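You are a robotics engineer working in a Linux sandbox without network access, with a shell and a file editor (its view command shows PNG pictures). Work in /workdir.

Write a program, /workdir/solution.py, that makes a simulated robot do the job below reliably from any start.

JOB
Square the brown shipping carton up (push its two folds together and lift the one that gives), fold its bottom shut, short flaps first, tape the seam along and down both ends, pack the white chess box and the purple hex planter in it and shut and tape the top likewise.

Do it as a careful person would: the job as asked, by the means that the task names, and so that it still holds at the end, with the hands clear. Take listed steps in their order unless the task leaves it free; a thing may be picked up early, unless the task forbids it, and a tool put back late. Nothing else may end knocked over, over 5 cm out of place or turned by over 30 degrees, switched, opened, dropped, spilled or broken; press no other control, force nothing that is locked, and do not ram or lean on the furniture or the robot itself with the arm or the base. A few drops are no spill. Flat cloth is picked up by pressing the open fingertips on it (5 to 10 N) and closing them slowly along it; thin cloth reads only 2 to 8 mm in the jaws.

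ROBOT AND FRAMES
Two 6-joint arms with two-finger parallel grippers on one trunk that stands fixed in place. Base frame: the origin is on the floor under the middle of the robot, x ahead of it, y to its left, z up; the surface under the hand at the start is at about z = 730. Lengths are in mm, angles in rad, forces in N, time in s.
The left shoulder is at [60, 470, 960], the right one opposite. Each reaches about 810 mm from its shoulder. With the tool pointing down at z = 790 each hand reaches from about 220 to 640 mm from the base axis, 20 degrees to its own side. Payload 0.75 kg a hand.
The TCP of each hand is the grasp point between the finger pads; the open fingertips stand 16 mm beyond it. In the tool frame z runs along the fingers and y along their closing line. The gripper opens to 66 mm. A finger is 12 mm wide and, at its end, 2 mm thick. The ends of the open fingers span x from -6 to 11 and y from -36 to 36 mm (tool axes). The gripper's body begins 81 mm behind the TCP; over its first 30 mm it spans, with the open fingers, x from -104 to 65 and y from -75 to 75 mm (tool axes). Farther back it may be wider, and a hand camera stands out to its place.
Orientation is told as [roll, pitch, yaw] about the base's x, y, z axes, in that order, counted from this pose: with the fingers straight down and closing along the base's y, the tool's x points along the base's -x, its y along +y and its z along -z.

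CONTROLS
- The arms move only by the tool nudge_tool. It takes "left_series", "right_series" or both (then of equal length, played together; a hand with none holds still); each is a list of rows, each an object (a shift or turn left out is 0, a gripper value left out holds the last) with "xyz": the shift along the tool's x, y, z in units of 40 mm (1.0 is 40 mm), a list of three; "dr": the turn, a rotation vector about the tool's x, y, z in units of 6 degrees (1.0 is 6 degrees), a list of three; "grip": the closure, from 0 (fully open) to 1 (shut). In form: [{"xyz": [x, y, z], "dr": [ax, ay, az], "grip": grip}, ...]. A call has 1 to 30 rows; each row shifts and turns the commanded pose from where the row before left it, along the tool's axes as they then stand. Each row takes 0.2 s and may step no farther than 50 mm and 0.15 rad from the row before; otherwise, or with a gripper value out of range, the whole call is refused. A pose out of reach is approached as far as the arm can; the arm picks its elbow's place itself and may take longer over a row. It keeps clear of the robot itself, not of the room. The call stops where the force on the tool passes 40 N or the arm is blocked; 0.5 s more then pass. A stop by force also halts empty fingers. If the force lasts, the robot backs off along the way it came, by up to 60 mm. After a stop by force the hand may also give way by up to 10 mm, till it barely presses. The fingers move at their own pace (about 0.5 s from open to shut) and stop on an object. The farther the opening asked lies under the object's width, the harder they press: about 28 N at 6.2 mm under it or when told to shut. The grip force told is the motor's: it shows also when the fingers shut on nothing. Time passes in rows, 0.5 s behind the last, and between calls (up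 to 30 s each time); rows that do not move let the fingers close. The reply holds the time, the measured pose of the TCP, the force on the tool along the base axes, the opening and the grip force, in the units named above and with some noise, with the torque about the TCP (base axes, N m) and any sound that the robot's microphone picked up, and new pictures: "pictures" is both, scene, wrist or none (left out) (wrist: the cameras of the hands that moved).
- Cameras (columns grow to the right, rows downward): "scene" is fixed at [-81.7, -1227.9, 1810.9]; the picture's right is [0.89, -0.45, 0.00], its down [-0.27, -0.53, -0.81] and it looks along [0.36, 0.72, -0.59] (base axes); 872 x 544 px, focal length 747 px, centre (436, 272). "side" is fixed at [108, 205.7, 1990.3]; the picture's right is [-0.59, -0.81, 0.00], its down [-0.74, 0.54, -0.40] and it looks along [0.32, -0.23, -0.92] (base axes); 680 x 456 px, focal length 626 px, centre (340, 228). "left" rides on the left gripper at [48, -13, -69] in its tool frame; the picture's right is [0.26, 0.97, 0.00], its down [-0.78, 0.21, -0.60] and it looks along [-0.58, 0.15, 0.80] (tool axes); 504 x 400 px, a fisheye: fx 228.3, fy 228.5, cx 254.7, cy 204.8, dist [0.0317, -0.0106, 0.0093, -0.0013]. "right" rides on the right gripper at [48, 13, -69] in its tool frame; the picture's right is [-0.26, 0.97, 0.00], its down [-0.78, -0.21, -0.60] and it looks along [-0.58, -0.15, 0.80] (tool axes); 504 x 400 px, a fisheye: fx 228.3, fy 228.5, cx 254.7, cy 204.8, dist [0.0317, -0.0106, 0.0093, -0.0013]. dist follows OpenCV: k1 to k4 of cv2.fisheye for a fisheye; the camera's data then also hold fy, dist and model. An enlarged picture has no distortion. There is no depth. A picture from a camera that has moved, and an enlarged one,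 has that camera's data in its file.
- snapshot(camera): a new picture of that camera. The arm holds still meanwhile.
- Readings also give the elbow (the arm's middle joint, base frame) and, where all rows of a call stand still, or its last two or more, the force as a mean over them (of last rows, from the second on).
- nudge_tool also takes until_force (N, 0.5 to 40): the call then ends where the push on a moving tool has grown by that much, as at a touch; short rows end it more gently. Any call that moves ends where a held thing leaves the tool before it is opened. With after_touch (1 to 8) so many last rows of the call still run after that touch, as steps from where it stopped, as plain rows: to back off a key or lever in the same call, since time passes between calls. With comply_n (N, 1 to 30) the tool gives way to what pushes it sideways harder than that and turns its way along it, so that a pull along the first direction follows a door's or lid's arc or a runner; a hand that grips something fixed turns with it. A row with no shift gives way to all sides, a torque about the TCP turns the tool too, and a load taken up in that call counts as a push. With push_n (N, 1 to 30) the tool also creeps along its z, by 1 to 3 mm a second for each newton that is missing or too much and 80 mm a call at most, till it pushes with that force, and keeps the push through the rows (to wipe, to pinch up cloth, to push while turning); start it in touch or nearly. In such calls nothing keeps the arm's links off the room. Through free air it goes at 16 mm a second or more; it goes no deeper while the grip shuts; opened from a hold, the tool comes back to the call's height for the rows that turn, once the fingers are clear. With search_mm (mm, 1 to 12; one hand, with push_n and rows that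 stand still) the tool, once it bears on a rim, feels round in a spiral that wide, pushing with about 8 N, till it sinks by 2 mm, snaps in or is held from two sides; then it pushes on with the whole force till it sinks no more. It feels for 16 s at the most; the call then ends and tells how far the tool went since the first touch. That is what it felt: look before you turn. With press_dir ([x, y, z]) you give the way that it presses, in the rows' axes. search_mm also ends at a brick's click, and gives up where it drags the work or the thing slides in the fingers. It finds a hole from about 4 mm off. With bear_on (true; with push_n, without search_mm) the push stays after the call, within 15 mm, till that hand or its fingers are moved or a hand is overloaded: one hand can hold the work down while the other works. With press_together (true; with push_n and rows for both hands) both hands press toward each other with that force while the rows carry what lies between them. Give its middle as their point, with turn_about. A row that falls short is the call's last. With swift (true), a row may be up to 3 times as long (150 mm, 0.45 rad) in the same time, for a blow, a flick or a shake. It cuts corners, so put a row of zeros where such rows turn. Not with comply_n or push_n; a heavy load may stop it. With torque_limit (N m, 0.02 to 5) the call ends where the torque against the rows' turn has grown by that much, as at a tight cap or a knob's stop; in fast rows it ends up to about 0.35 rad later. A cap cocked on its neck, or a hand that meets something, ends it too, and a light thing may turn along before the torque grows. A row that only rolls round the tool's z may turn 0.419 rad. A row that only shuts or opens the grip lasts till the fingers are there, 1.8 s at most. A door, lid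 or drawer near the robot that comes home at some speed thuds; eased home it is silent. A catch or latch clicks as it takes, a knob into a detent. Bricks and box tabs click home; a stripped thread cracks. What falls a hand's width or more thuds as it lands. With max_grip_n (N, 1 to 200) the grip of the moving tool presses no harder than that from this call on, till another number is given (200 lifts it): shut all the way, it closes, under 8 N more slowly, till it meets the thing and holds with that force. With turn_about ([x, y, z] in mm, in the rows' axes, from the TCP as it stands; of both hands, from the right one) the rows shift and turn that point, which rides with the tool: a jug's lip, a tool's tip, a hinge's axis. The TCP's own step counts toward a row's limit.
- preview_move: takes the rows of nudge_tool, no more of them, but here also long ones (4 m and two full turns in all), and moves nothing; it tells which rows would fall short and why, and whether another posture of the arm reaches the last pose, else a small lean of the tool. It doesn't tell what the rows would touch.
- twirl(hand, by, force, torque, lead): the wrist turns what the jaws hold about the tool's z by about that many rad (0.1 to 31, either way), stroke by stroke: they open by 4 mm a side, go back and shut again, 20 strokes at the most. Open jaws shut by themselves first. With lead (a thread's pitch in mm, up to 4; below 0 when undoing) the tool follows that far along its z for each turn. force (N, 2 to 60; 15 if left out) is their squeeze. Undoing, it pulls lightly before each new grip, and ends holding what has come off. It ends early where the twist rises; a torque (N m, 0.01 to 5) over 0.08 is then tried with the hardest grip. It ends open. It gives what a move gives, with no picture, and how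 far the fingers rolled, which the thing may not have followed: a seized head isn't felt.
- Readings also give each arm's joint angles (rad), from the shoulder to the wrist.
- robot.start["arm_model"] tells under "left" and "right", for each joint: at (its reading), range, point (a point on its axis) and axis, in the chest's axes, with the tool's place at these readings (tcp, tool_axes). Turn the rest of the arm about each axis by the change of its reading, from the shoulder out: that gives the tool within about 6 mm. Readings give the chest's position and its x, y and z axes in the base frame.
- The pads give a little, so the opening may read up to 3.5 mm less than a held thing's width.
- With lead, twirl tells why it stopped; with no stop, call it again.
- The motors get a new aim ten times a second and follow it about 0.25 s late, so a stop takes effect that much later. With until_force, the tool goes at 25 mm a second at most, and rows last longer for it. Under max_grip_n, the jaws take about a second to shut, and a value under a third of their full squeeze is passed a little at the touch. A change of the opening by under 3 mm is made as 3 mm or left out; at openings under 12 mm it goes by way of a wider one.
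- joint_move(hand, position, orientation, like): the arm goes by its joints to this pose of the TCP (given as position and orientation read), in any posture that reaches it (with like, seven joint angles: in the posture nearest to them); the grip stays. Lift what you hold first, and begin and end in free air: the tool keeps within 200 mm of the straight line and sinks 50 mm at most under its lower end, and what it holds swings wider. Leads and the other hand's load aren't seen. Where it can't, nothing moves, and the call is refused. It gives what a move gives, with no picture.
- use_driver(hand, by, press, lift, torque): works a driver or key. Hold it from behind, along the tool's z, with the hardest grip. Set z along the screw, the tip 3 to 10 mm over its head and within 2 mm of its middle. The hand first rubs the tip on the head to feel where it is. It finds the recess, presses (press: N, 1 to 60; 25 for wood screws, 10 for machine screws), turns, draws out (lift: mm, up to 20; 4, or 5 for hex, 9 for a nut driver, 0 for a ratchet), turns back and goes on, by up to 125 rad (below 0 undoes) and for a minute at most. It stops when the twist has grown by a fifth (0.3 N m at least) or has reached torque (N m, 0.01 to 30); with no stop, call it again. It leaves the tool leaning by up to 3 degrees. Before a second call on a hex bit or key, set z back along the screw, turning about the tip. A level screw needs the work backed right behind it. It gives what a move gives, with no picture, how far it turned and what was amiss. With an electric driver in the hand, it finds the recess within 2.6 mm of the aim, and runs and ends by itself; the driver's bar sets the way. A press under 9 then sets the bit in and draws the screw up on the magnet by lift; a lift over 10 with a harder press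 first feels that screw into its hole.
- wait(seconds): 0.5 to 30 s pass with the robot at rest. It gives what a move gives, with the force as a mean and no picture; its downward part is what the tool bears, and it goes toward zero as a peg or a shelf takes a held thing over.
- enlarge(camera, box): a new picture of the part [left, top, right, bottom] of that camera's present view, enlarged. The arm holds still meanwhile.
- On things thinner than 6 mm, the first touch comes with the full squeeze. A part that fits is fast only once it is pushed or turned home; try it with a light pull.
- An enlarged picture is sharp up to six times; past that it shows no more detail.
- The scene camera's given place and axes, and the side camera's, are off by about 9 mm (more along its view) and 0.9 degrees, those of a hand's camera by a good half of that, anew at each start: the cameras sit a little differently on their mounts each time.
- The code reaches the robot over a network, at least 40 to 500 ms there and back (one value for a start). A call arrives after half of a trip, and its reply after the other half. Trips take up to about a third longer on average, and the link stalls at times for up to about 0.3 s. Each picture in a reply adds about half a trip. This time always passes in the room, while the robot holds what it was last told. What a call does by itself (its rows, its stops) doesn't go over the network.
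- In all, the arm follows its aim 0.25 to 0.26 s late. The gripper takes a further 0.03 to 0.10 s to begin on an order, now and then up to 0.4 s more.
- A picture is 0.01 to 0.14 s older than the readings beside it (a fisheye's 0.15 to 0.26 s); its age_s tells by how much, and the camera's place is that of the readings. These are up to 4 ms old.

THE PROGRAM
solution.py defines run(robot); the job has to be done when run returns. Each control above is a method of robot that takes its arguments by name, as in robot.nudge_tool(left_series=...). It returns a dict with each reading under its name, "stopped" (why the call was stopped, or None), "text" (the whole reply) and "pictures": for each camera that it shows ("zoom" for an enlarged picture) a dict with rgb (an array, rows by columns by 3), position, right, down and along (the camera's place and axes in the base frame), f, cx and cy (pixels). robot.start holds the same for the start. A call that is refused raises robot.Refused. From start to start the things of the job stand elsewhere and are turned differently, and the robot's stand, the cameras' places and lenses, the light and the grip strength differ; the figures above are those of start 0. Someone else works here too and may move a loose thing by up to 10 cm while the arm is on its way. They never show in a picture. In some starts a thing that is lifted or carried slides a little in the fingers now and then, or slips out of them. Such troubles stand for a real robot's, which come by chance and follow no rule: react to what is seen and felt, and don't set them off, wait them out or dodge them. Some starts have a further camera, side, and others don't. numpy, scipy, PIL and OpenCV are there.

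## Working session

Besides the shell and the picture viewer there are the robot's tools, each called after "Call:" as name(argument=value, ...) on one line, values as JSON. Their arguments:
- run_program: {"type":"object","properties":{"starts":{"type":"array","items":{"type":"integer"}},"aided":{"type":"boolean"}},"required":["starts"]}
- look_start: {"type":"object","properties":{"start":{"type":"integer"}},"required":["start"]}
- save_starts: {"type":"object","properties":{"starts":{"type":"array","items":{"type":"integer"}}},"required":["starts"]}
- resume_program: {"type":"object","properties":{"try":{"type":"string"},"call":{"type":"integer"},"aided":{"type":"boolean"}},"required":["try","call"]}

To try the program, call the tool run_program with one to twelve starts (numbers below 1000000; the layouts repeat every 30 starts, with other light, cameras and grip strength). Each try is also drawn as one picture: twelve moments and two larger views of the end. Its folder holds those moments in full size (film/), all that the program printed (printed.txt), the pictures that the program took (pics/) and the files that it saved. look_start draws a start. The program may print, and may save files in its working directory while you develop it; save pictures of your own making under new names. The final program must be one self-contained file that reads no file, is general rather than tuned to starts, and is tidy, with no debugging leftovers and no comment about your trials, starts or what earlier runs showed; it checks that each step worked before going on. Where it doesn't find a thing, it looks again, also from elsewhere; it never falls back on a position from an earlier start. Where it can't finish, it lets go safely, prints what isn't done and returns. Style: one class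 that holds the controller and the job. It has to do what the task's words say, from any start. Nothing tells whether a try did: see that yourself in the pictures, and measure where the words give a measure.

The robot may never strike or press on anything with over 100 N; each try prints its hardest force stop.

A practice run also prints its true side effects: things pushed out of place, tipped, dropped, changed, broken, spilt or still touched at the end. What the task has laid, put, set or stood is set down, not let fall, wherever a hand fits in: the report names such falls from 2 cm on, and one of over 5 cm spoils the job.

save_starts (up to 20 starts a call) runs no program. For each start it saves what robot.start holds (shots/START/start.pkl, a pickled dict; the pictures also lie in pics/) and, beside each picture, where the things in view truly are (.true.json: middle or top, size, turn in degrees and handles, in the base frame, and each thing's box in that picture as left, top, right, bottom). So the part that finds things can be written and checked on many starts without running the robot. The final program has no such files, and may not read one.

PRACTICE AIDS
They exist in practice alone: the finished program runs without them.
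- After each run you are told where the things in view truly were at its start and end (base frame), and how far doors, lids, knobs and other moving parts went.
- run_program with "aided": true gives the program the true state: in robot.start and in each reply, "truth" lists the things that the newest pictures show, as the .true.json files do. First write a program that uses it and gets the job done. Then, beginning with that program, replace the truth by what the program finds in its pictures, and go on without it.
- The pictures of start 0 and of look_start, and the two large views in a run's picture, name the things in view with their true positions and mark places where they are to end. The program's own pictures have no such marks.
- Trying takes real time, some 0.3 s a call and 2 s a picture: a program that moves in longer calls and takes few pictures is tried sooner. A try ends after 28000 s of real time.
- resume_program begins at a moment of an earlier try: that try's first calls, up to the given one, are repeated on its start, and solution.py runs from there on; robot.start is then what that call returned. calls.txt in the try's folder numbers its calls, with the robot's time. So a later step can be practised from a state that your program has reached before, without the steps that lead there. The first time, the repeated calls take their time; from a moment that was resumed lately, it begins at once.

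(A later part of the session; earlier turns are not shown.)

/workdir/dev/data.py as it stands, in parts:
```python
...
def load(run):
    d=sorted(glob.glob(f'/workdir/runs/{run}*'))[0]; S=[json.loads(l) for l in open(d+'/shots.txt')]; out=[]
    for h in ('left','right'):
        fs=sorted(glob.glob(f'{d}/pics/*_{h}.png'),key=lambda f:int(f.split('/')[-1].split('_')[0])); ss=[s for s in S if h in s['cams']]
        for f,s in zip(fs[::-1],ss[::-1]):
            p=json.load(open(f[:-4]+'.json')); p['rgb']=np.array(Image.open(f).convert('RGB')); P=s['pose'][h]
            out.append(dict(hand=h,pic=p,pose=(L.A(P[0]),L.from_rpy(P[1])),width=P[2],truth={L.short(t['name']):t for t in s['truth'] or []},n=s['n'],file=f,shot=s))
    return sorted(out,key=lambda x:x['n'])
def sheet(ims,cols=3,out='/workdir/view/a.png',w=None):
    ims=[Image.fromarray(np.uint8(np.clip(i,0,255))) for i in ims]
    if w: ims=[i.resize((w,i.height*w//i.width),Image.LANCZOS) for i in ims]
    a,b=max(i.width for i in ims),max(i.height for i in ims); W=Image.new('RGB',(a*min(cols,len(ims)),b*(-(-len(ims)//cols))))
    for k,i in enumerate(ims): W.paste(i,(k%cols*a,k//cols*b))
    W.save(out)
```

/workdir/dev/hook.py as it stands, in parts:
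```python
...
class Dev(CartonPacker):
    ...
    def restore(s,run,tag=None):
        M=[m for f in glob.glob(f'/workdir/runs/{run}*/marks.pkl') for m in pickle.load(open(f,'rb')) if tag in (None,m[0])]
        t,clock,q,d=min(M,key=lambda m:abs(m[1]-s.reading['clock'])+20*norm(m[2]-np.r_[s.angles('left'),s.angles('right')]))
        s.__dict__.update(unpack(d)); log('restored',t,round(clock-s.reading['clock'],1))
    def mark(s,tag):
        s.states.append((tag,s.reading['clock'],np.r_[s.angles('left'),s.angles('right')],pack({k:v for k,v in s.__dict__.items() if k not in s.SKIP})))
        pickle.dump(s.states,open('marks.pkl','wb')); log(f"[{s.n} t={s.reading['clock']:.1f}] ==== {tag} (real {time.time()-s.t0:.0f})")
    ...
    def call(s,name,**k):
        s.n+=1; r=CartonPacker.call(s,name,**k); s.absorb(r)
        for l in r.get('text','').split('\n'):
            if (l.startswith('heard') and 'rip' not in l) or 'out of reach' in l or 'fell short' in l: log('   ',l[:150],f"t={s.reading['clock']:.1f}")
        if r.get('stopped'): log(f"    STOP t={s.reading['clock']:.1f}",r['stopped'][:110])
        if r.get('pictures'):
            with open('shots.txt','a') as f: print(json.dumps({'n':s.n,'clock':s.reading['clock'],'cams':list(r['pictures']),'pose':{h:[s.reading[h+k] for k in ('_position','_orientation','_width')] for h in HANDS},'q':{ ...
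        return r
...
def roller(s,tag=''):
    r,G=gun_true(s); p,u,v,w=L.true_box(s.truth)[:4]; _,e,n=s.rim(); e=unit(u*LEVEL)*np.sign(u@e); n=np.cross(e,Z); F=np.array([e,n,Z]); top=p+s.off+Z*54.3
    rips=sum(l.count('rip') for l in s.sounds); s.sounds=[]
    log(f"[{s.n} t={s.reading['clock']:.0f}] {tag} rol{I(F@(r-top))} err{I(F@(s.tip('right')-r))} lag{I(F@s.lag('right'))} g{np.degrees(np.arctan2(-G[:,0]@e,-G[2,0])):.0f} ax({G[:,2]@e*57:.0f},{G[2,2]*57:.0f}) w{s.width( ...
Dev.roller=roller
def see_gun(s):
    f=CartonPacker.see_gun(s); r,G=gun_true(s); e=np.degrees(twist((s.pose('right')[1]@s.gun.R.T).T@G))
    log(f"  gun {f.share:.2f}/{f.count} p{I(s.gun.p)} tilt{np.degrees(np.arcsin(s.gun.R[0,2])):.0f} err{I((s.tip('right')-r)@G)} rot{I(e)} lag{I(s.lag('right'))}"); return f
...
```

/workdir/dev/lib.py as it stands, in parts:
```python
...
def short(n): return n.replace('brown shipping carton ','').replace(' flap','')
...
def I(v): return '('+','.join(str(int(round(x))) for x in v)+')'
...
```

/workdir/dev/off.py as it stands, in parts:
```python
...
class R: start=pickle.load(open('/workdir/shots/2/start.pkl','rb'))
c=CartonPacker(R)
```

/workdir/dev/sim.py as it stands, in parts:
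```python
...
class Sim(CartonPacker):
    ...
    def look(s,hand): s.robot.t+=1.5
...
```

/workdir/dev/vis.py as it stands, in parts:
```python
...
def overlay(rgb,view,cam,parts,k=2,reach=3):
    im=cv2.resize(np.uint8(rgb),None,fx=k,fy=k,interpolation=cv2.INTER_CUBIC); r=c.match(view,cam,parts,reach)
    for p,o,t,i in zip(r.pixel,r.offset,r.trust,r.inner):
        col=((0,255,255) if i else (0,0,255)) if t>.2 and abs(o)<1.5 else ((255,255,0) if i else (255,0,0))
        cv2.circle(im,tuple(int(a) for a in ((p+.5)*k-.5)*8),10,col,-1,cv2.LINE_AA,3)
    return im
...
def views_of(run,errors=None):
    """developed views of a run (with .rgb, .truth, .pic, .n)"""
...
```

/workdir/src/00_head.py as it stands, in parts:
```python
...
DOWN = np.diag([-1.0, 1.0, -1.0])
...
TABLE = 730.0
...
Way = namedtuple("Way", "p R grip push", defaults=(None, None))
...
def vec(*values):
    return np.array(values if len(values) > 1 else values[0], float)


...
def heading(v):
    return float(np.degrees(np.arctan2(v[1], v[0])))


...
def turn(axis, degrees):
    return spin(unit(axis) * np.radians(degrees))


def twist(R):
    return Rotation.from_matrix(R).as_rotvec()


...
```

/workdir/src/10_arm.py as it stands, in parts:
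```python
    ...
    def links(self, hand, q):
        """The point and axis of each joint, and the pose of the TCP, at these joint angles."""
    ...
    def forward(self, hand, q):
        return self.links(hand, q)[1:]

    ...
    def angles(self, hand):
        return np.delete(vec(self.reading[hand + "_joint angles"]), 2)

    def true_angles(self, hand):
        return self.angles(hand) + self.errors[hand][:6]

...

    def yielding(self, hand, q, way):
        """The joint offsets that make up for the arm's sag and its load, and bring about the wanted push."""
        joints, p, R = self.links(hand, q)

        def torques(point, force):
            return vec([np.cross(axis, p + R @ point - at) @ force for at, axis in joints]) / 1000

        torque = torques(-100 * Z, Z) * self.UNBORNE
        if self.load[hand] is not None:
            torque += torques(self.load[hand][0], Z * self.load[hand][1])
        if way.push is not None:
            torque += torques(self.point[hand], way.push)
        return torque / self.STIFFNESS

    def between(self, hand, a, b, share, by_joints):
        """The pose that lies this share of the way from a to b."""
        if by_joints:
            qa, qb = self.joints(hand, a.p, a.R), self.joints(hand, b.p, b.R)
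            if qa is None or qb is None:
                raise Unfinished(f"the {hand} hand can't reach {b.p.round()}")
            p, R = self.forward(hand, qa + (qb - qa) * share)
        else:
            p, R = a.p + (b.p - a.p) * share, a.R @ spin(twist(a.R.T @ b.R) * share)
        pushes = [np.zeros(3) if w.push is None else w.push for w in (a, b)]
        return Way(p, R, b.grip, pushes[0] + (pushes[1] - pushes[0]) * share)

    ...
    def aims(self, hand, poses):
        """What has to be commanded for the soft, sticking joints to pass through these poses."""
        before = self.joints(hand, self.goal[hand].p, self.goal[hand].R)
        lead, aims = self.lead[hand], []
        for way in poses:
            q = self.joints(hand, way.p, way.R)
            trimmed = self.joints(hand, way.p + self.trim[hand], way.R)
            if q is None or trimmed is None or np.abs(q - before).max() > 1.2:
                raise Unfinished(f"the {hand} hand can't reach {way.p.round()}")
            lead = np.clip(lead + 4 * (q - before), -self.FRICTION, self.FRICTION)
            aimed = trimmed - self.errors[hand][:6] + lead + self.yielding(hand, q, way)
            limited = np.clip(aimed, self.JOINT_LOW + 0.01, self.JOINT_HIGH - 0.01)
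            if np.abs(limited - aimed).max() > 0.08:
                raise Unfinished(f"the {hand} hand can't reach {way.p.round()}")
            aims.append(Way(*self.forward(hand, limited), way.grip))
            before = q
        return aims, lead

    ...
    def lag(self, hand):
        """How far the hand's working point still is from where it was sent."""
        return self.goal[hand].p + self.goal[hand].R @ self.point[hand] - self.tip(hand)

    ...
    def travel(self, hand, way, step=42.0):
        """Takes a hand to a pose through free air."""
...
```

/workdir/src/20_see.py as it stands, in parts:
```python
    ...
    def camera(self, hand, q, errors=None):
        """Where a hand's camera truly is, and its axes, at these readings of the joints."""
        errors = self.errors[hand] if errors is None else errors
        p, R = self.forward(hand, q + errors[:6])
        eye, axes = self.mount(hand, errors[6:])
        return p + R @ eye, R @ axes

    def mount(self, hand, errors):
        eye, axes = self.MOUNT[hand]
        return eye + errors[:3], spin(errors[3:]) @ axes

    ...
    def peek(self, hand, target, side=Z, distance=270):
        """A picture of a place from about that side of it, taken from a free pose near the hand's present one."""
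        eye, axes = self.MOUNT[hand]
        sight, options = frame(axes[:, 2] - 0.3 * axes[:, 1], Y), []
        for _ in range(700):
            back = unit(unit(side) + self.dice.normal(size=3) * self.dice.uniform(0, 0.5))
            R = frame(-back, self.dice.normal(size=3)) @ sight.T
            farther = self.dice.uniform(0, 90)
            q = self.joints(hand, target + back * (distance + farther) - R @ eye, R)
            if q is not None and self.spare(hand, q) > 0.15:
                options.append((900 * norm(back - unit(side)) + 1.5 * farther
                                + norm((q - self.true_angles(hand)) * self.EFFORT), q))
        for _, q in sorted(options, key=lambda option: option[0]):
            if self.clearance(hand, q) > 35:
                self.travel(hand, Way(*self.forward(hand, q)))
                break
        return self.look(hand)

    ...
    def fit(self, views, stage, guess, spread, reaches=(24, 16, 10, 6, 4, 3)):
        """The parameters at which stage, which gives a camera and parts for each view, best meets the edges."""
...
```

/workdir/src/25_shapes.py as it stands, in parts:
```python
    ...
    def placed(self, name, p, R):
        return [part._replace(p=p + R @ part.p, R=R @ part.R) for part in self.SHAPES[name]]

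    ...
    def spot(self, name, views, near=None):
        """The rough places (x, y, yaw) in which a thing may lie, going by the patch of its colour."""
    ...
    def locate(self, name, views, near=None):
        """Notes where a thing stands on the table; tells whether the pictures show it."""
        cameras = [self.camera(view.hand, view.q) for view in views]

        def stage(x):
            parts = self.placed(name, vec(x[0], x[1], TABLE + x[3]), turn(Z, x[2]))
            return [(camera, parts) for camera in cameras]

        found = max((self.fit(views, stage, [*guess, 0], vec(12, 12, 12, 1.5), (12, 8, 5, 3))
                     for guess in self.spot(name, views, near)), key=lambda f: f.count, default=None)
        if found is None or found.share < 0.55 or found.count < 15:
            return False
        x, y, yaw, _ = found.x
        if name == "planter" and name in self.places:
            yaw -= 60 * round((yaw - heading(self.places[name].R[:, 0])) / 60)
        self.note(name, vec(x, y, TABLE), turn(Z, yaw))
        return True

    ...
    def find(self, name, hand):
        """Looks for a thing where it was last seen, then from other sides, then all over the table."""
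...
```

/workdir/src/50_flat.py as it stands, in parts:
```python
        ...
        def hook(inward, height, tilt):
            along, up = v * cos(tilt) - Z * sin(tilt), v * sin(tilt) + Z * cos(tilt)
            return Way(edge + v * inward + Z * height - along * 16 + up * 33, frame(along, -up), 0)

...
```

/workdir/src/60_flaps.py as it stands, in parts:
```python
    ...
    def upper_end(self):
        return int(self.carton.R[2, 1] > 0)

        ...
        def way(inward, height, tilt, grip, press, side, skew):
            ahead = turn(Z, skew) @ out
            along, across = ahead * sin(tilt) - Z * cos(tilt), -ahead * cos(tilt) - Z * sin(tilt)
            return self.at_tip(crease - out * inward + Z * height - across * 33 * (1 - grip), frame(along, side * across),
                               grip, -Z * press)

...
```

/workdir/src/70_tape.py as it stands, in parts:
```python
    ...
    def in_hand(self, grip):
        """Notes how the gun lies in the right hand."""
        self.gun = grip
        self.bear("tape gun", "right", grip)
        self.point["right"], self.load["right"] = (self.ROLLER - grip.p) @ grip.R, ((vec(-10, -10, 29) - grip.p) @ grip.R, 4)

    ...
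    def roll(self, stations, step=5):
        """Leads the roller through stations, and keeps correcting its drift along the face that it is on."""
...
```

View /workdir/view/a.png

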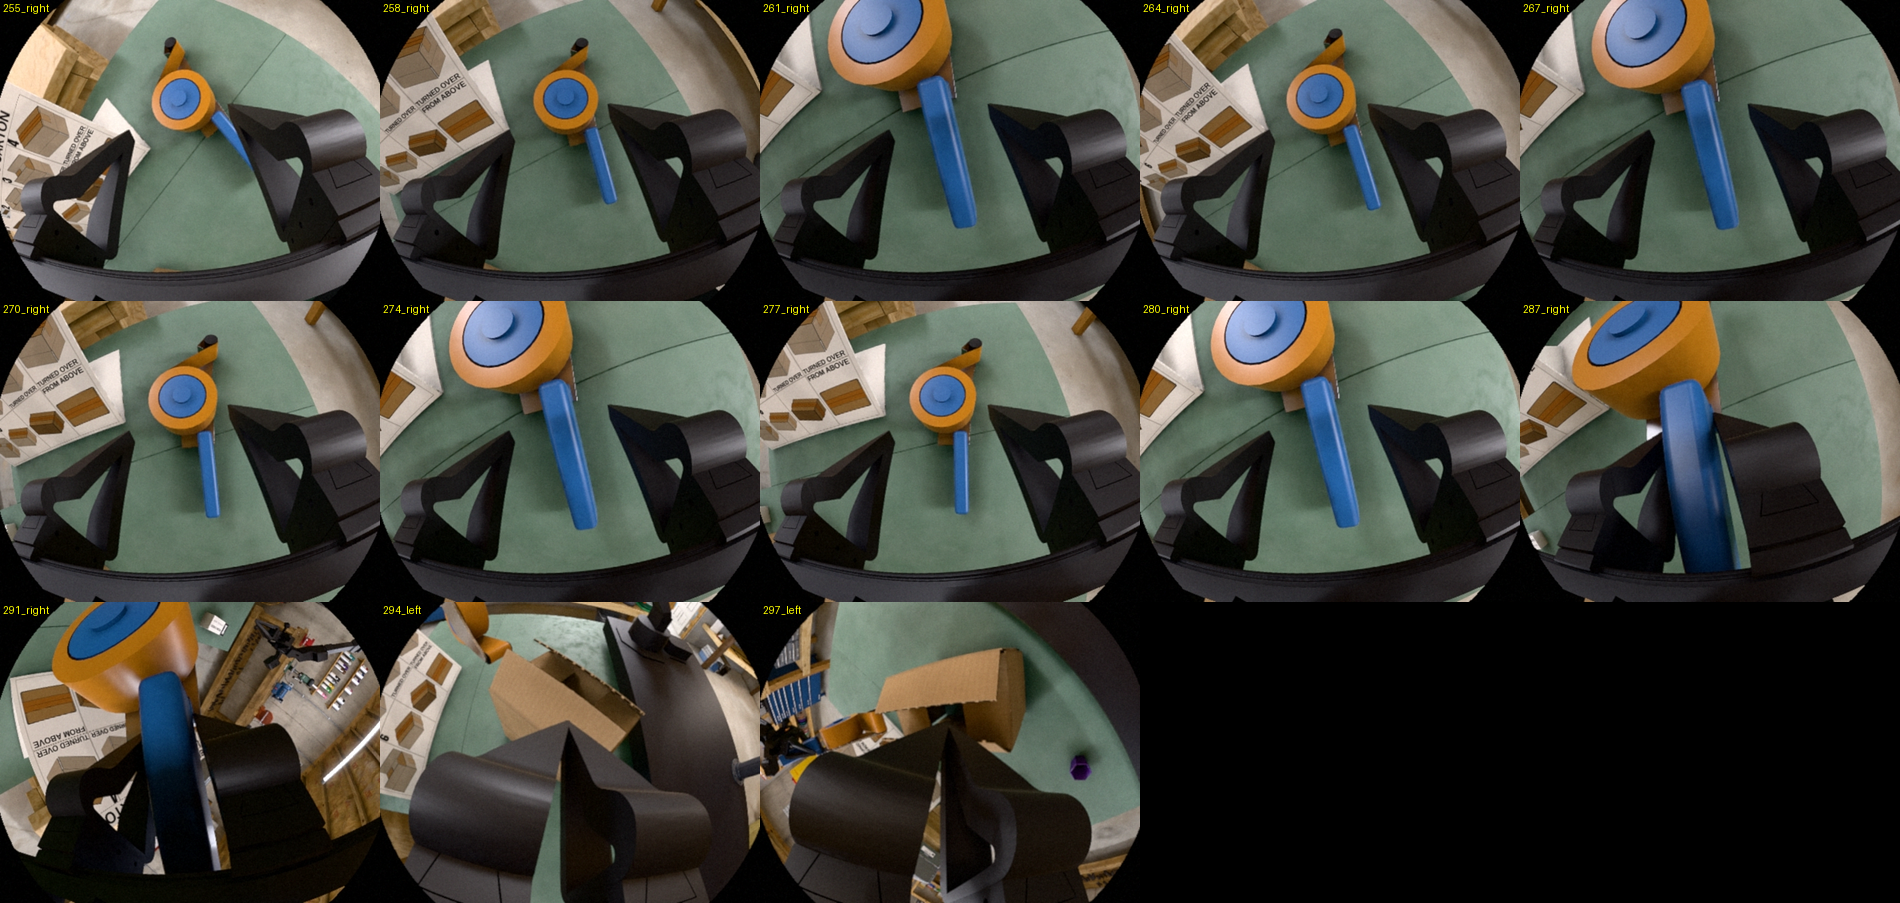

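```bash
cd /workdir; tools/build >/dev/null; cat dev/off.py dev/data.py; cat > /tmp/k.py <<'E'
exec(open('dev/vis.py').read())
import glob
M=pickle.load(open('runs/074_start2/marks.pkl','rb')); d=M[0][3]; c.tone=d['tone']
V=views_of('074_start2'); ims=[]
for v in V[:9]:
    t=v.truth; t={L.short(x['name']):x for x in t} if isinstance(t,list) else t
    g=t['blue tape gun']; p=vec(g['centre'])+turn(Z,g['yaw'])@vec(35.5,8.5,0)+d['off']
    cam=c.camera(v.hand,v.q)
    def stage(x): return [(cam,c.placed('tape gun',vec(x[0],x[1],TABLE+x[3]),turn(Z,x[2])))]
    sp=c.spot('tape gun',[v],p)
    f=c.fit([v],stage,[*p[:2],g['yaw'],0],vec(12,12,12,1.5),(24,16,12,8,5,3))
    print(v.n,p[:2],g['yaw'],'spot',sp,'fit',f.x,f.share,f.count)
    ims.append(overlay(v.rgb,v,*stage(f.x)[0]))
from PIL import Image
Image.fromarray(np.hstack([ims[1],ims[2]])).save('view/a.png')
E
python3 /tmp/k.py
```

```text
"""offline import of the built solution"""
import runpy,pickle,numpy as np,types
G=runpy.run_path('/workdir/solution.py'); globals().update({k:v for k,v in G.items() if k[:2]!='__'})
class R: start=pickle.load(open('/workdir/shots/2/start.pkl','rb'))
c=CartonPacker(R)
import json,glob,pickle,numpy as np
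from PIL import Image
import lib as L
def load(run):
    d=sorted(glob.glob(f'/workdir/runs/{run}*'))[0]; S=[json.loads(l) for l in open(d+'/shots.txt')]; out=[]
    for h in ('left','right'):
        fs=sorted(glob.glob(f'{d}/pics/*_{h}.png'),key=lambda f:int(f.split('/')[-1].split('_')[0])); ss=[s for s in S if h in s['cams']]
        for f,s in zip(fs[::-1],ss[::-1]):
            p=json.load(open(f[:-4]+'.json')); p['rgb']=np.array(Image.open(f).convert('RGB')); P=s['pose'][h]
            out.append(dict(hand=h,pic=p,pose=(L.A(P[0]),L.from_rpy(P[1])),width=P[2],truth={L.short(t['name']):t for t in s['truth'] or []},n=s['n'],file=f,shot=s))
    return sorted(out,key=lambda x:x['n'])
def sheet(ims,cols=3,out='/workdir/view/a.png',w=None):
    ims=[Image.fromarray(np.uint8(np.clip(i,0,255))) for i in ims]
    if w: ims=[i.resize((w,i.height*w//i.width),Image.LANCZOS) for i in ims]
    a,b=max(i.width for i in ims),max(i.height for i in ims); W=Image.new('RGB',(a*min(cols,len(ims)),b*(-(-len(ims)//cols))))
    for k,i in enumerate(ims): W.paste(i,(k%cols*a,k//cols*b))
    W.save(out)
3 [ 654.4  -488.14] -11.0 spot [array([ 740.66, -425.9 ,   15.  ]), array([ 523.34, -542.1 ,  195.  ])] fit [ 658.13 -483.75  -10.32    0.88] 0.7849462365591398 73
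6 [ 654.4  -488.14] -11.0 spot [array([ 408.96, -494.74,  170.  ]), array([ 655.04, -481.26,  350.  ])] fit [ 659.09 -484.     -9.74    0.79] 0.7966101694915254 94
9 [ 654.4  -488.14] -11.0 spot [] fit [ 659.42 -483.76   -9.94    1.  ] 0.7926829268292683 65
12 [ 654.4  -488.14] -11.0 spot [array([ 408.96, -490.74,  170.  ]), array([ 655.04, -477.26,  350.  ])] fit [ 658.75 -483.92  -10.2     1.23] 0.7946428571428571 89
15 [ 654.4  -488.14] -11.0 spot [array([ 571.35, -446.95,  135.  ]), array([ 780.65, -577.05,  315.  ])] fit [ 659.11 -483.97   -9.94    0.94] 0.7529411764705882 64
18 [ 654.4  -488.14] -11.0 spot [array([ 408.96, -494.74,  170.  ]), array([ 655.04, -481.26,  350.  ])] fit [ 658.52 -484.8   -10.18    1.08] 0.7946428571428571 89
21 [ 654.4  -488.14] -11.0 spot [array([ 571.35, -446.95,  135.  ]), array([ 780.65, -577.05,  315.  ])] fit [ 659.24 -484.29  -10.03    0.92] 0.788235294117647 67
24 [ 654.4  -488.14] -11.0 spot [array([ 408.96, -494.74,  170.  ]), array([ 655.04, -481.26,  350.  ])] fit [ 658.2  -483.71  -10.09    0.99] 0.8125 91
27 [ 654.4  -488.14] -11.0 spot [array([ 412.96, -494.74,  170.  ]), array([ 659.04, -481.26,  350.  ])] fit [ 658.47 -484.42   -9.98    0.59] 0.7228915662650602 60
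```

View /workdir/view/a.png

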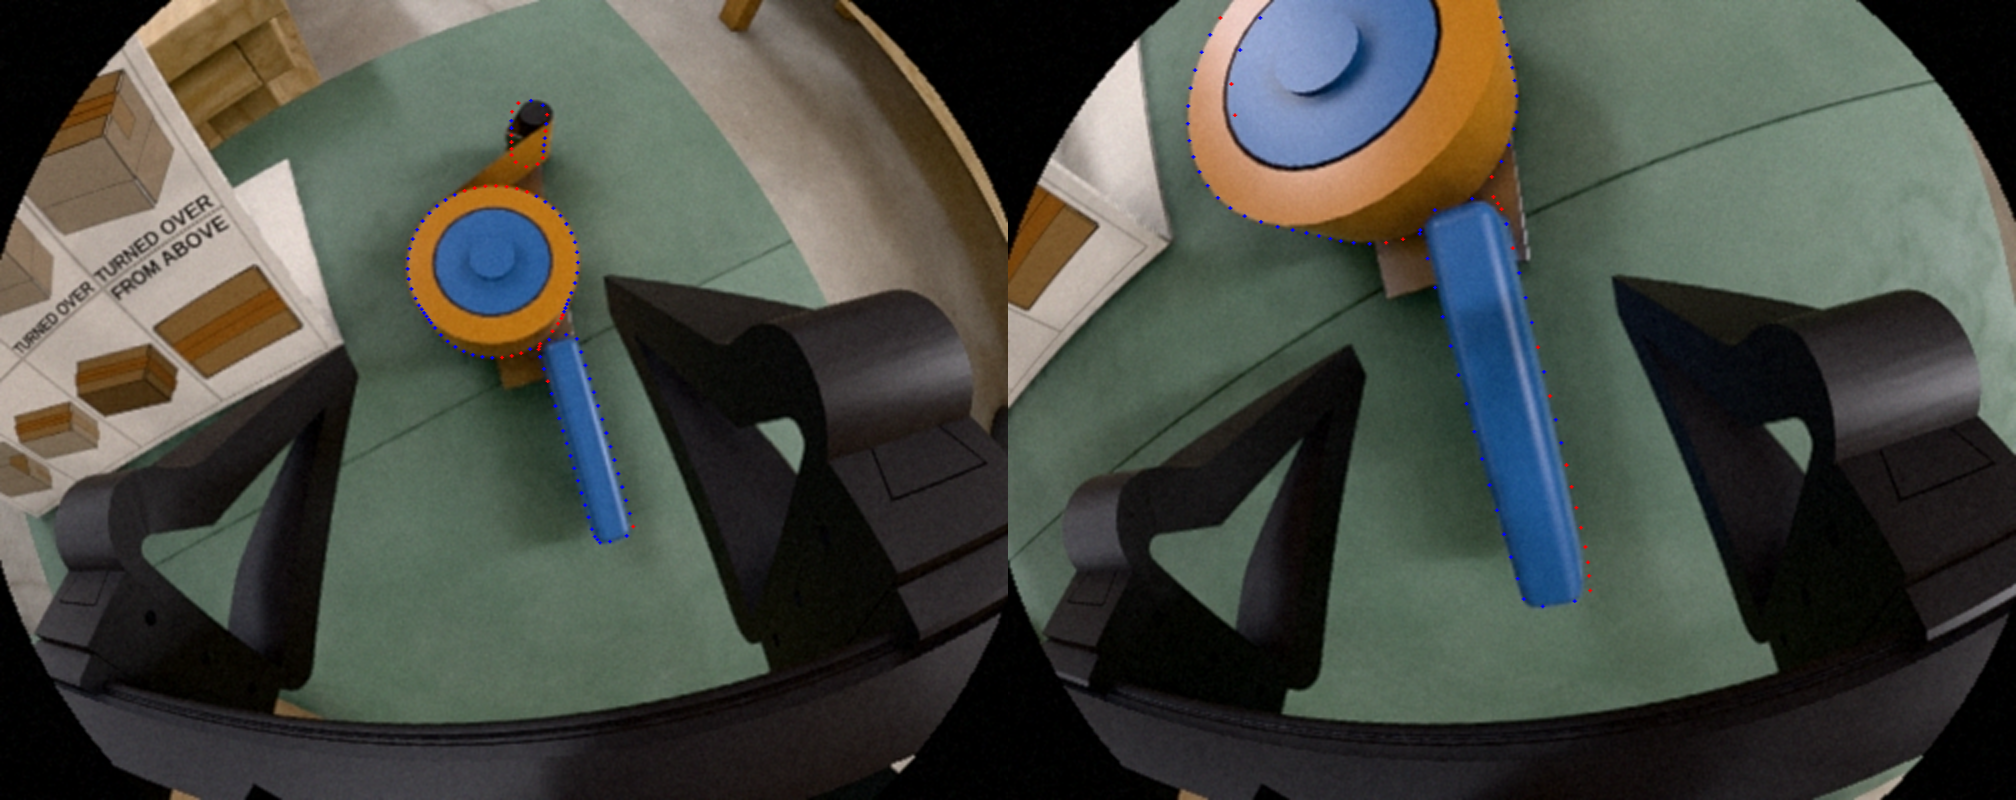

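```bash
cd /workdir; cat > /tmp/k.py <<'E'
exec(open('dev/vis.py').read())
import glob
M=pickle.load(open('runs/074_start2/marks.pkl','rb')); d=M[0][3]; c.tone=d['tone']
V=[v for v in views_of('074_start2')[9:] if v.hand=='right']; ims=[]
c.in_hand(Way(vec(-78,-25.6,25),turn(Y,-32)@DOWN@turn(Z,180)))
for v in V:
    c.look=lambda h:v
    f=c.see_gun(); print(v.n,c.gun.p,np.degrees(twist(c.gun.R@(turn(Y,-48)@DOWN@turn(Z,180)).T)),f.share,f.count,f.doubt,c.point['right'])
    ims.append(overlay(v.rgb,v,c.mount('right',c.errors['right'][6:]),c.placed('tape gun',-c.gun.p@c.gun.R,c.gun.R.T)))
sheet([ims[0],ims[1],ims[-1],ims[-2]],2)
E
python3 /tmp/k.py
```

```text
34 [-83.94 -25.93  20.78] [ 0.12 -0.31 -0.74] 0.8703703703703703 47 [0.54 0.53 0.87 0.73 0.59 0.43] [131.78  29.1  135.5 ]
38 [-89.56 -26.13  20.09] [-0.59  0.09 -0.58] 0.7358490566037735 39 [0.67 0.57 1.04 0.77 0.7  0.39] [136.66  29.49 138.48]
50 [-90.14 -26.37  20.58] [-0.78  0.19 -0.46] 0.8113207547169812 43 [0.63 0.57 1.03 0.77 0.67 0.4 ] [136.82  29.68 139.01]
54 [-89.22 -26.28  20.25] [-0.69  0.08 -0.58] 0.7735849056603774 41 [0.67 0.53 1.01 0.78 0.68 0.39] [136.26  29.35 138.39]
66 [-93.58 -26.89  19.97] [ 2.9   0.88 -3.8 ] 0.7857142857142857 44 [0.72 0.54 0.99 0.84 0.64 0.4 ] [143.36  16.84 139.35]
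```

View /workdir/view/a.png

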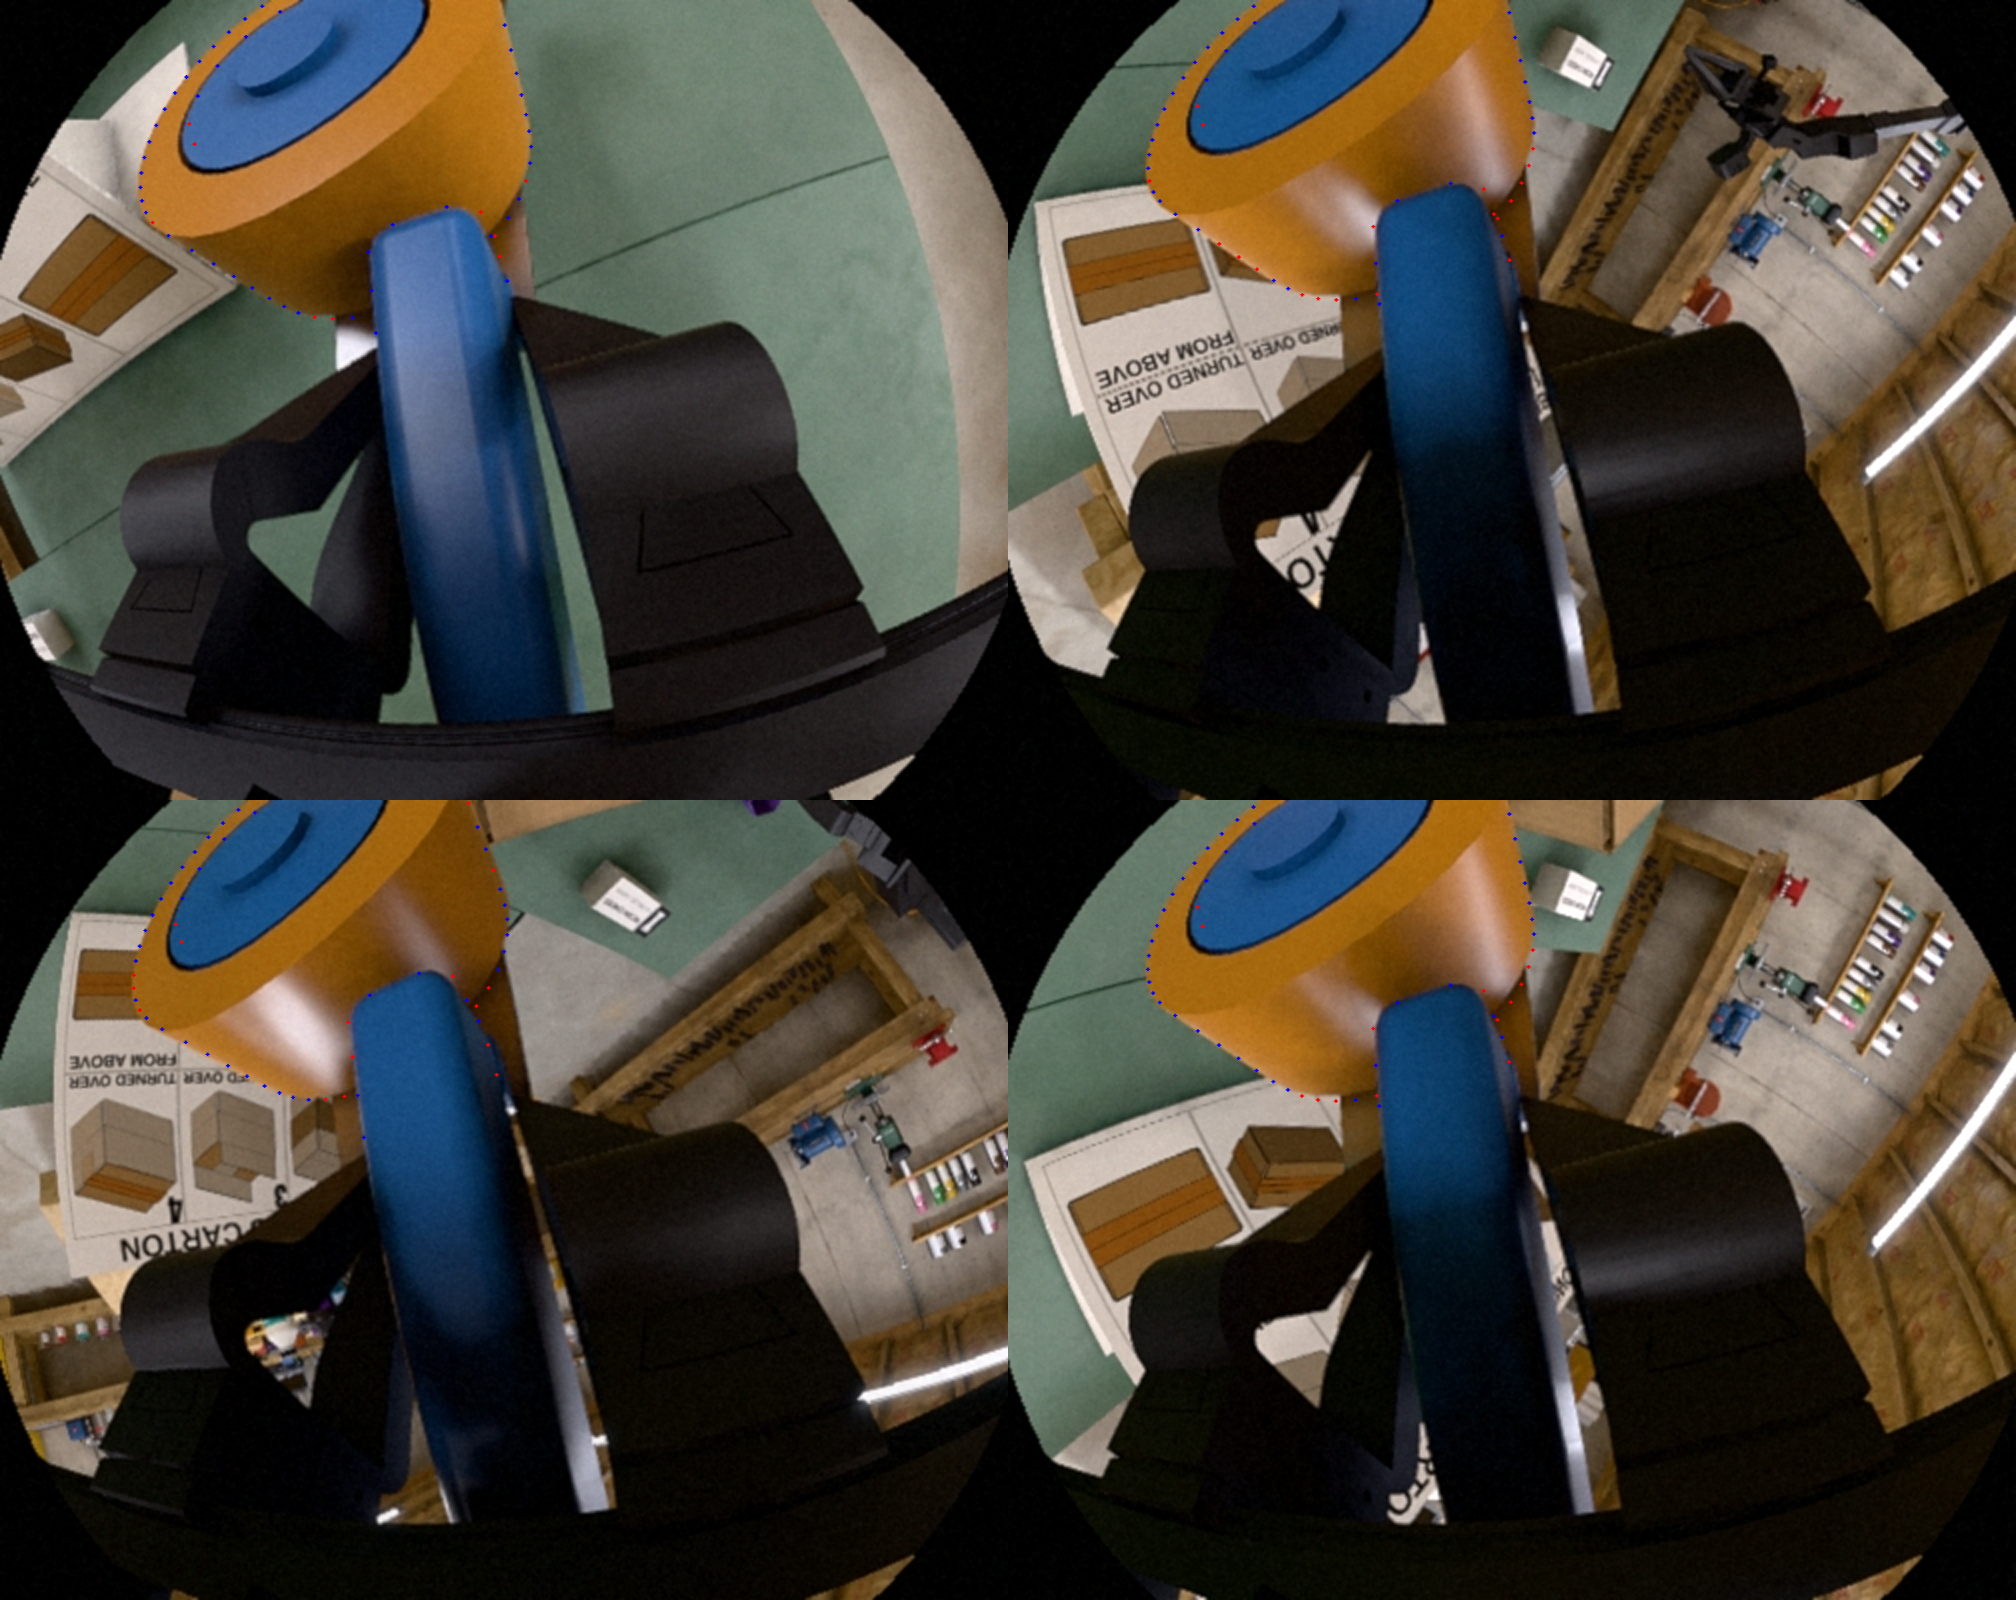

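```bash
cd /workdir
python3 - <<'E'
import re
p='src/10_arm.py'; s=open(p).read()
old=s[s.index("    def yielding("):s.index("    def between(")]
new='''    def leverage(self, hand, q, point):
        """By how many rad each joint gives for each newton at a point of the tool."""
        joints, p, R = self.links(hand, q)
        return vec([np.cross(axis, p + R @ point - at) for at, axis in joints]) / 1000 / self.STIFFNESS[:, None]

    def sag(self, hand, q):
        """By how much the joints give under the arm's weight and its load."""
        sag = self.leverage(hand, q, -100 * Z)[:, 2] * self.UNBORNE
        if self.load[hand] is not None:
            sag += self.leverage(hand, q, self.load[hand][0])[:, 2] * self.load[hand][1]
        return sag

    def felt(self, hand):
        """The force with which a hand pushes at its working point, going by how far its soft joints give."""
        q = self.true_angles(hand)
        give = self.joints(hand, *self.aim[hand]) - self.angles(hand) - self.sag(hand, q)
        slopes = self.leverage(hand, q, self.point[hand]) / self.FRICTION[:, None]
        return np.linalg.solve(slopes.T @ slopes + np.eye(3) / 100, slopes.T @ (give / self.FRICTION))

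'''
s=s.replace(old,new)
s=s.replace('''            aimed = trimmed - self.errors[hand][:6] + lead + self.yielding(hand, q, way)
''','''            aimed = (trimmed - self.errors[hand][:6] + lead + self.sag(hand, q)
                     + self.leverage(hand, q, self.point[hand]) @ way.push)
''')
open(p,'w').write(s)
p='src/25_shapes.py'; s=open(p).read()
old=s[s.index("        found = max((self.fit(views, stage, [*guess, 0]"):s.index("        if found is None or found.share < 0.55")]
new='''        guesses = self.spot(name, views, near)
        if name in self.places:
            guesses.append((*self.places[name].p[:2], heading(self.places[name].R[:, 0])))
        found = max((self.fit(views, stage, [*guess, 0], vec(12, 12, 12, 1.5), (12, 8, 5, 3)) for guess in guesses),
                    key=lambda f: f.count, default=None)
'''
s=s.replace(old,new); open(p,'w').write(s)
p='src/20_see.py'; s=open(p).read()
s=s.replace("self.travel(hand, Way(*self.forward(hand, q)))\n                break","self.travel(hand, Way(*self.forward(hand, q), None if len(self.held[hand]) else 0))\n                break")
open(p,'w').write(s)
p='dev/hook.py'; s=open(p).read()
s=s.replace("""lag{I(F@s.lag('right'))} g{""","""lag{I(F@s.lag('right'))} F{(F@s.felt('right')).round(1)} g{""")
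s=s.replace(""" c{I(p[:2])} {s.folds()} {'r'*rips}""",""" c{I(p[:2])} {s.folds()[4:].split(' T')[0] if s.upper_end()==0 else s.folds()[s.folds().find('T'):]} {'RIP'*rips}""")
s+='''
def give(s,h='right'): return (1000*(s.joints(h,*s.aim[h])-s.angles(h)-s.sag(h,s.true_angles(h)))).round(0)
'''
open(p,'w').write(s)
E
grep -n "==== \|^3[0-9][0-9]" runs/074_start2/calls.txt | sed -n 1,8p | cut -c1-120; cat tools/lgs; cat tools/lg
```

```text
#!/bin/bash
# logs of all starts of a run (default: the last)
cd /workdir; r=${1:-$(ls runs | tail -1 | cut -d_ -f1)}
for d in $(ls -d runs/${r}_* | sort -V); do tools/lg $(basename $d)/ 2>&1; done
#!/usr/bin/env python3
"""log of a run, with the numbers of calls.txt"""
import sys,glob,re
d=sorted(glob.glob('/workdir/runs/'+(sys.argv[1] if len(sys.argv)>1 else '')+'*' if not sys.argv[-1].endswith('/') else '/workdir/runs/'+sys.argv[1][:-1]))[-1]
T=[(float(l.split()[1]),l.split()[0]) for l in open(d+'/calls.txt') if l[:1].isdigit()]
print('#',d.split('/')[-1])
for l in open(d+'/log.txt'):
    m=re.match(r'\[\d+ t=([\d.]+)\]',l)
    if m and T: l='['+min(T,key=lambda x:abs(x[0]-float(m.group(1))))[1]+' '+m.group(1)+']'+l[m.end():]
    print(l.rstrip())
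```

```bash
cd /workdir; cat > tests/t.py <<'E'
def test(c):
    c.restore('074_start2','held'); c.call('snapshot',camera='scene'); c.call('snapshot',camera='right')
    c.load['right']=(c.load['right'][0],2.5)
    for st in [(-130,-30,0,40),(-150,-55,0,30),(-150,-55,0,12),(-150,-55,0,3)]:
        c.roll([st],10); log('   give',give(c),c.leverage('right',c.true_angles('right'),c.load['right'][0])[:,2]*1000)
    c.roll([(-150,-55,f) for f in (.6,1.2,1.6,2,2.4,2.8)]); log('   give',give(c))
    c.roll([(s,-55,2.8) for s in range(-156,-187,-6)])
    c.roll([(s,-55,2.8) for s in range(-150,-109,6)]); log('   give',give(c))
    c.roll([(-112,-50,0,6),(-108,-20,0,8),(-95,8,0,8)],8); c.see_gun(); c.roll([(-95,8,0,3)]); log('   give',give(c))
    c.roll([(-95,10,f) for f in (1,2,3,4,5)]); log('   give',give(c))
    c.roll([(s,10,5) for s in range(-88,0,8)]); log('   give',give(c)); c.look('left'); c.mark('half')
E
tools/build tests/t.py
```

```text
1424 solution.py
```

Call:
resume_program(try="074_start2", call=262, aided=true)

```text
start 2: the program ran to its end; ended at 527 s after 49 calls; force stops 0; side effects: order carton back bottom is still touched; order gun is still touched; picture: runs/075_start2/film.png
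truly, at the start (base frame, mm): brown shipping carton middle [385.0, -88.0, 732.0], turned -100.0 degrees; white chess box middle [536.0, 98.0, 749.0], turned -46.0 degrees; brown shipping carton inside top [341.0, -80.0, 803.0], turned -100.0 degrees; purple hex planter middle [477.0, 228.0, 751.0], turned -63.0 degrees; brown shipping carton back wall middle [361.0, -225.0, 741.0], turned to 178.0 degrees (shut 90.0, open 0.0); brown shipping carton back bottom flap middle [276.0, -211.0, 741.0], turned to 0.0 degrees (shut 90.0, open 0.0); brown shipping carton back top flap middle [447.0, -240.0, 741.0], turned to 0.0 degrees (shut 90.0, open 0.0); brown shipping carton right bottom flap middle [274.0, -246.0, 734.0], turned to -0.0 degrees (shut 90.0, open 0.0); brown shipping carton left wall middle [391.0, -53.0, 738.0], turned to 2.0 degrees (shut 90.0, open 0.0); brown shipping carton front bottom flap middle [300.0, -73.0, 732.0], turned to 0.0 degrees (shut 90.0, open 0.0); brown shipping carton front top flap middle [470.0, -102.0, 732.0], turned to 0.0 degrees (shut 90.0, open 0.0); brown shipping carton left bottom flap middle [310.0, -39.0, 738.0], turned to 0.0 degrees (shut 90.0, open 0.0); brown shipping carton left top flap middle [472.0, -67.0, 738.0], turned to 0.0 degrees (shut 90.0, open 0.0); carton leaflet middle [779.0, -173.0, 863.0], turned -94.0 degrees
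truly, at the end (base frame, mm): brown shipping carton middle [302.0, -171.0, 851.0], turned -41.0 degrees; white chess box middle [508.0, 184.0, 749.0], turned -91.0 degrees; brown shipping carton inside top [349.0, -117.0, 896.0], turned -41.0 degrees; purple hex planter middle [293.0, 188.0, 751.0], turned -65.0 degrees; brown shipping carton left bottom flap middle [297.0, -73.0, 896.0], turned to 93.2 degrees (shut 90.0, open 0.0); brown shipping carton front bottom flap middle [325.0, -145.0, 902.0], turned to 90.4 degrees (shut 90.0, open 0.0); blue tape gun middle [372.0, -134.0, 1064.0], turned -43.0 degrees; brown shipping carton back bottom flap middle [376.0, -93.0, 902.0], turned to 90.7 degrees (shut 90.0, open 0.0); brown shipping carton left wall middle [271.0, -48.0, 851.0], turned to 88.1 degrees (shut 90.0, open 0.0); brown shipping carton back wall middle [400.0, -66.0, 851.0], turned to 91.9 degrees (shut 90.0, open 0.0); brown shipping carton right bottom flap middle [405.0, -165.0, 894.0], turned to 97.4 degrees (shut 90.0, open 0.0); brown shipping carton left top flap middle [271.0, -48.0, 769.0], turned to 0.1 degrees (shut 90.0, open 0.0); brown shipping carton front top flap middle [302.0, -171.0, 765.0], turned to 0.4 degrees (shut 90.0, open 0.0); brown shipping carton right wall middle [431.0, -189.0, 851.0], turned to 88.1 degrees (shut 90.0, open 0.0); brown shipping carton right top flap middle [431.0, -189.0, 769.0], turned to 0.1 degrees (shut 90.0, open 0.0)
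truly, parts that move: brown shipping carton back wall turns from 90 (shut) to 0 (open) degrees: 178 at the start, 91.9 to 178 on the way, 91.9 at the end; brown shipping carton back bottom flap turns from 90 (shut) to 0 (open) degrees: 0 at the start, 0 to 90.7 on the way, 90.7 at the end; brown shipping carton back top flap turns from 90 (shut) to 0 (open) degrees: 0 at the start, -1.3 to 0.4 on the way, 0.4 at the end; brown shipping carton right bottom flap turns from 90 (shut) to 0 (open) degrees: -0 at the start, -0 to 97.4 on the way, 97.4 at the end; brown shipping carton left wall turns from 90 (shut) to 0 (open) degrees: 2 at the start, 2 to 88.1 on the way, 88.1 at the end; brown shipping carton front bottom flap turns from 90 (shut) to 0 (open) degrees: 0 at the start, 0 to 90.4 on the way, 90.4 at the end; brown shipping carton front top flap turns from 90 (shut) to 0 (open) degrees: 0 at the start, 0 to 1.5 on the way, 0.4 at the end; brown shipping carton left bottom flap turns from 90 (shut) to 0 (open) degrees: 0 at the start, 0 to 93.2 on the way, 93.2 at the end
```

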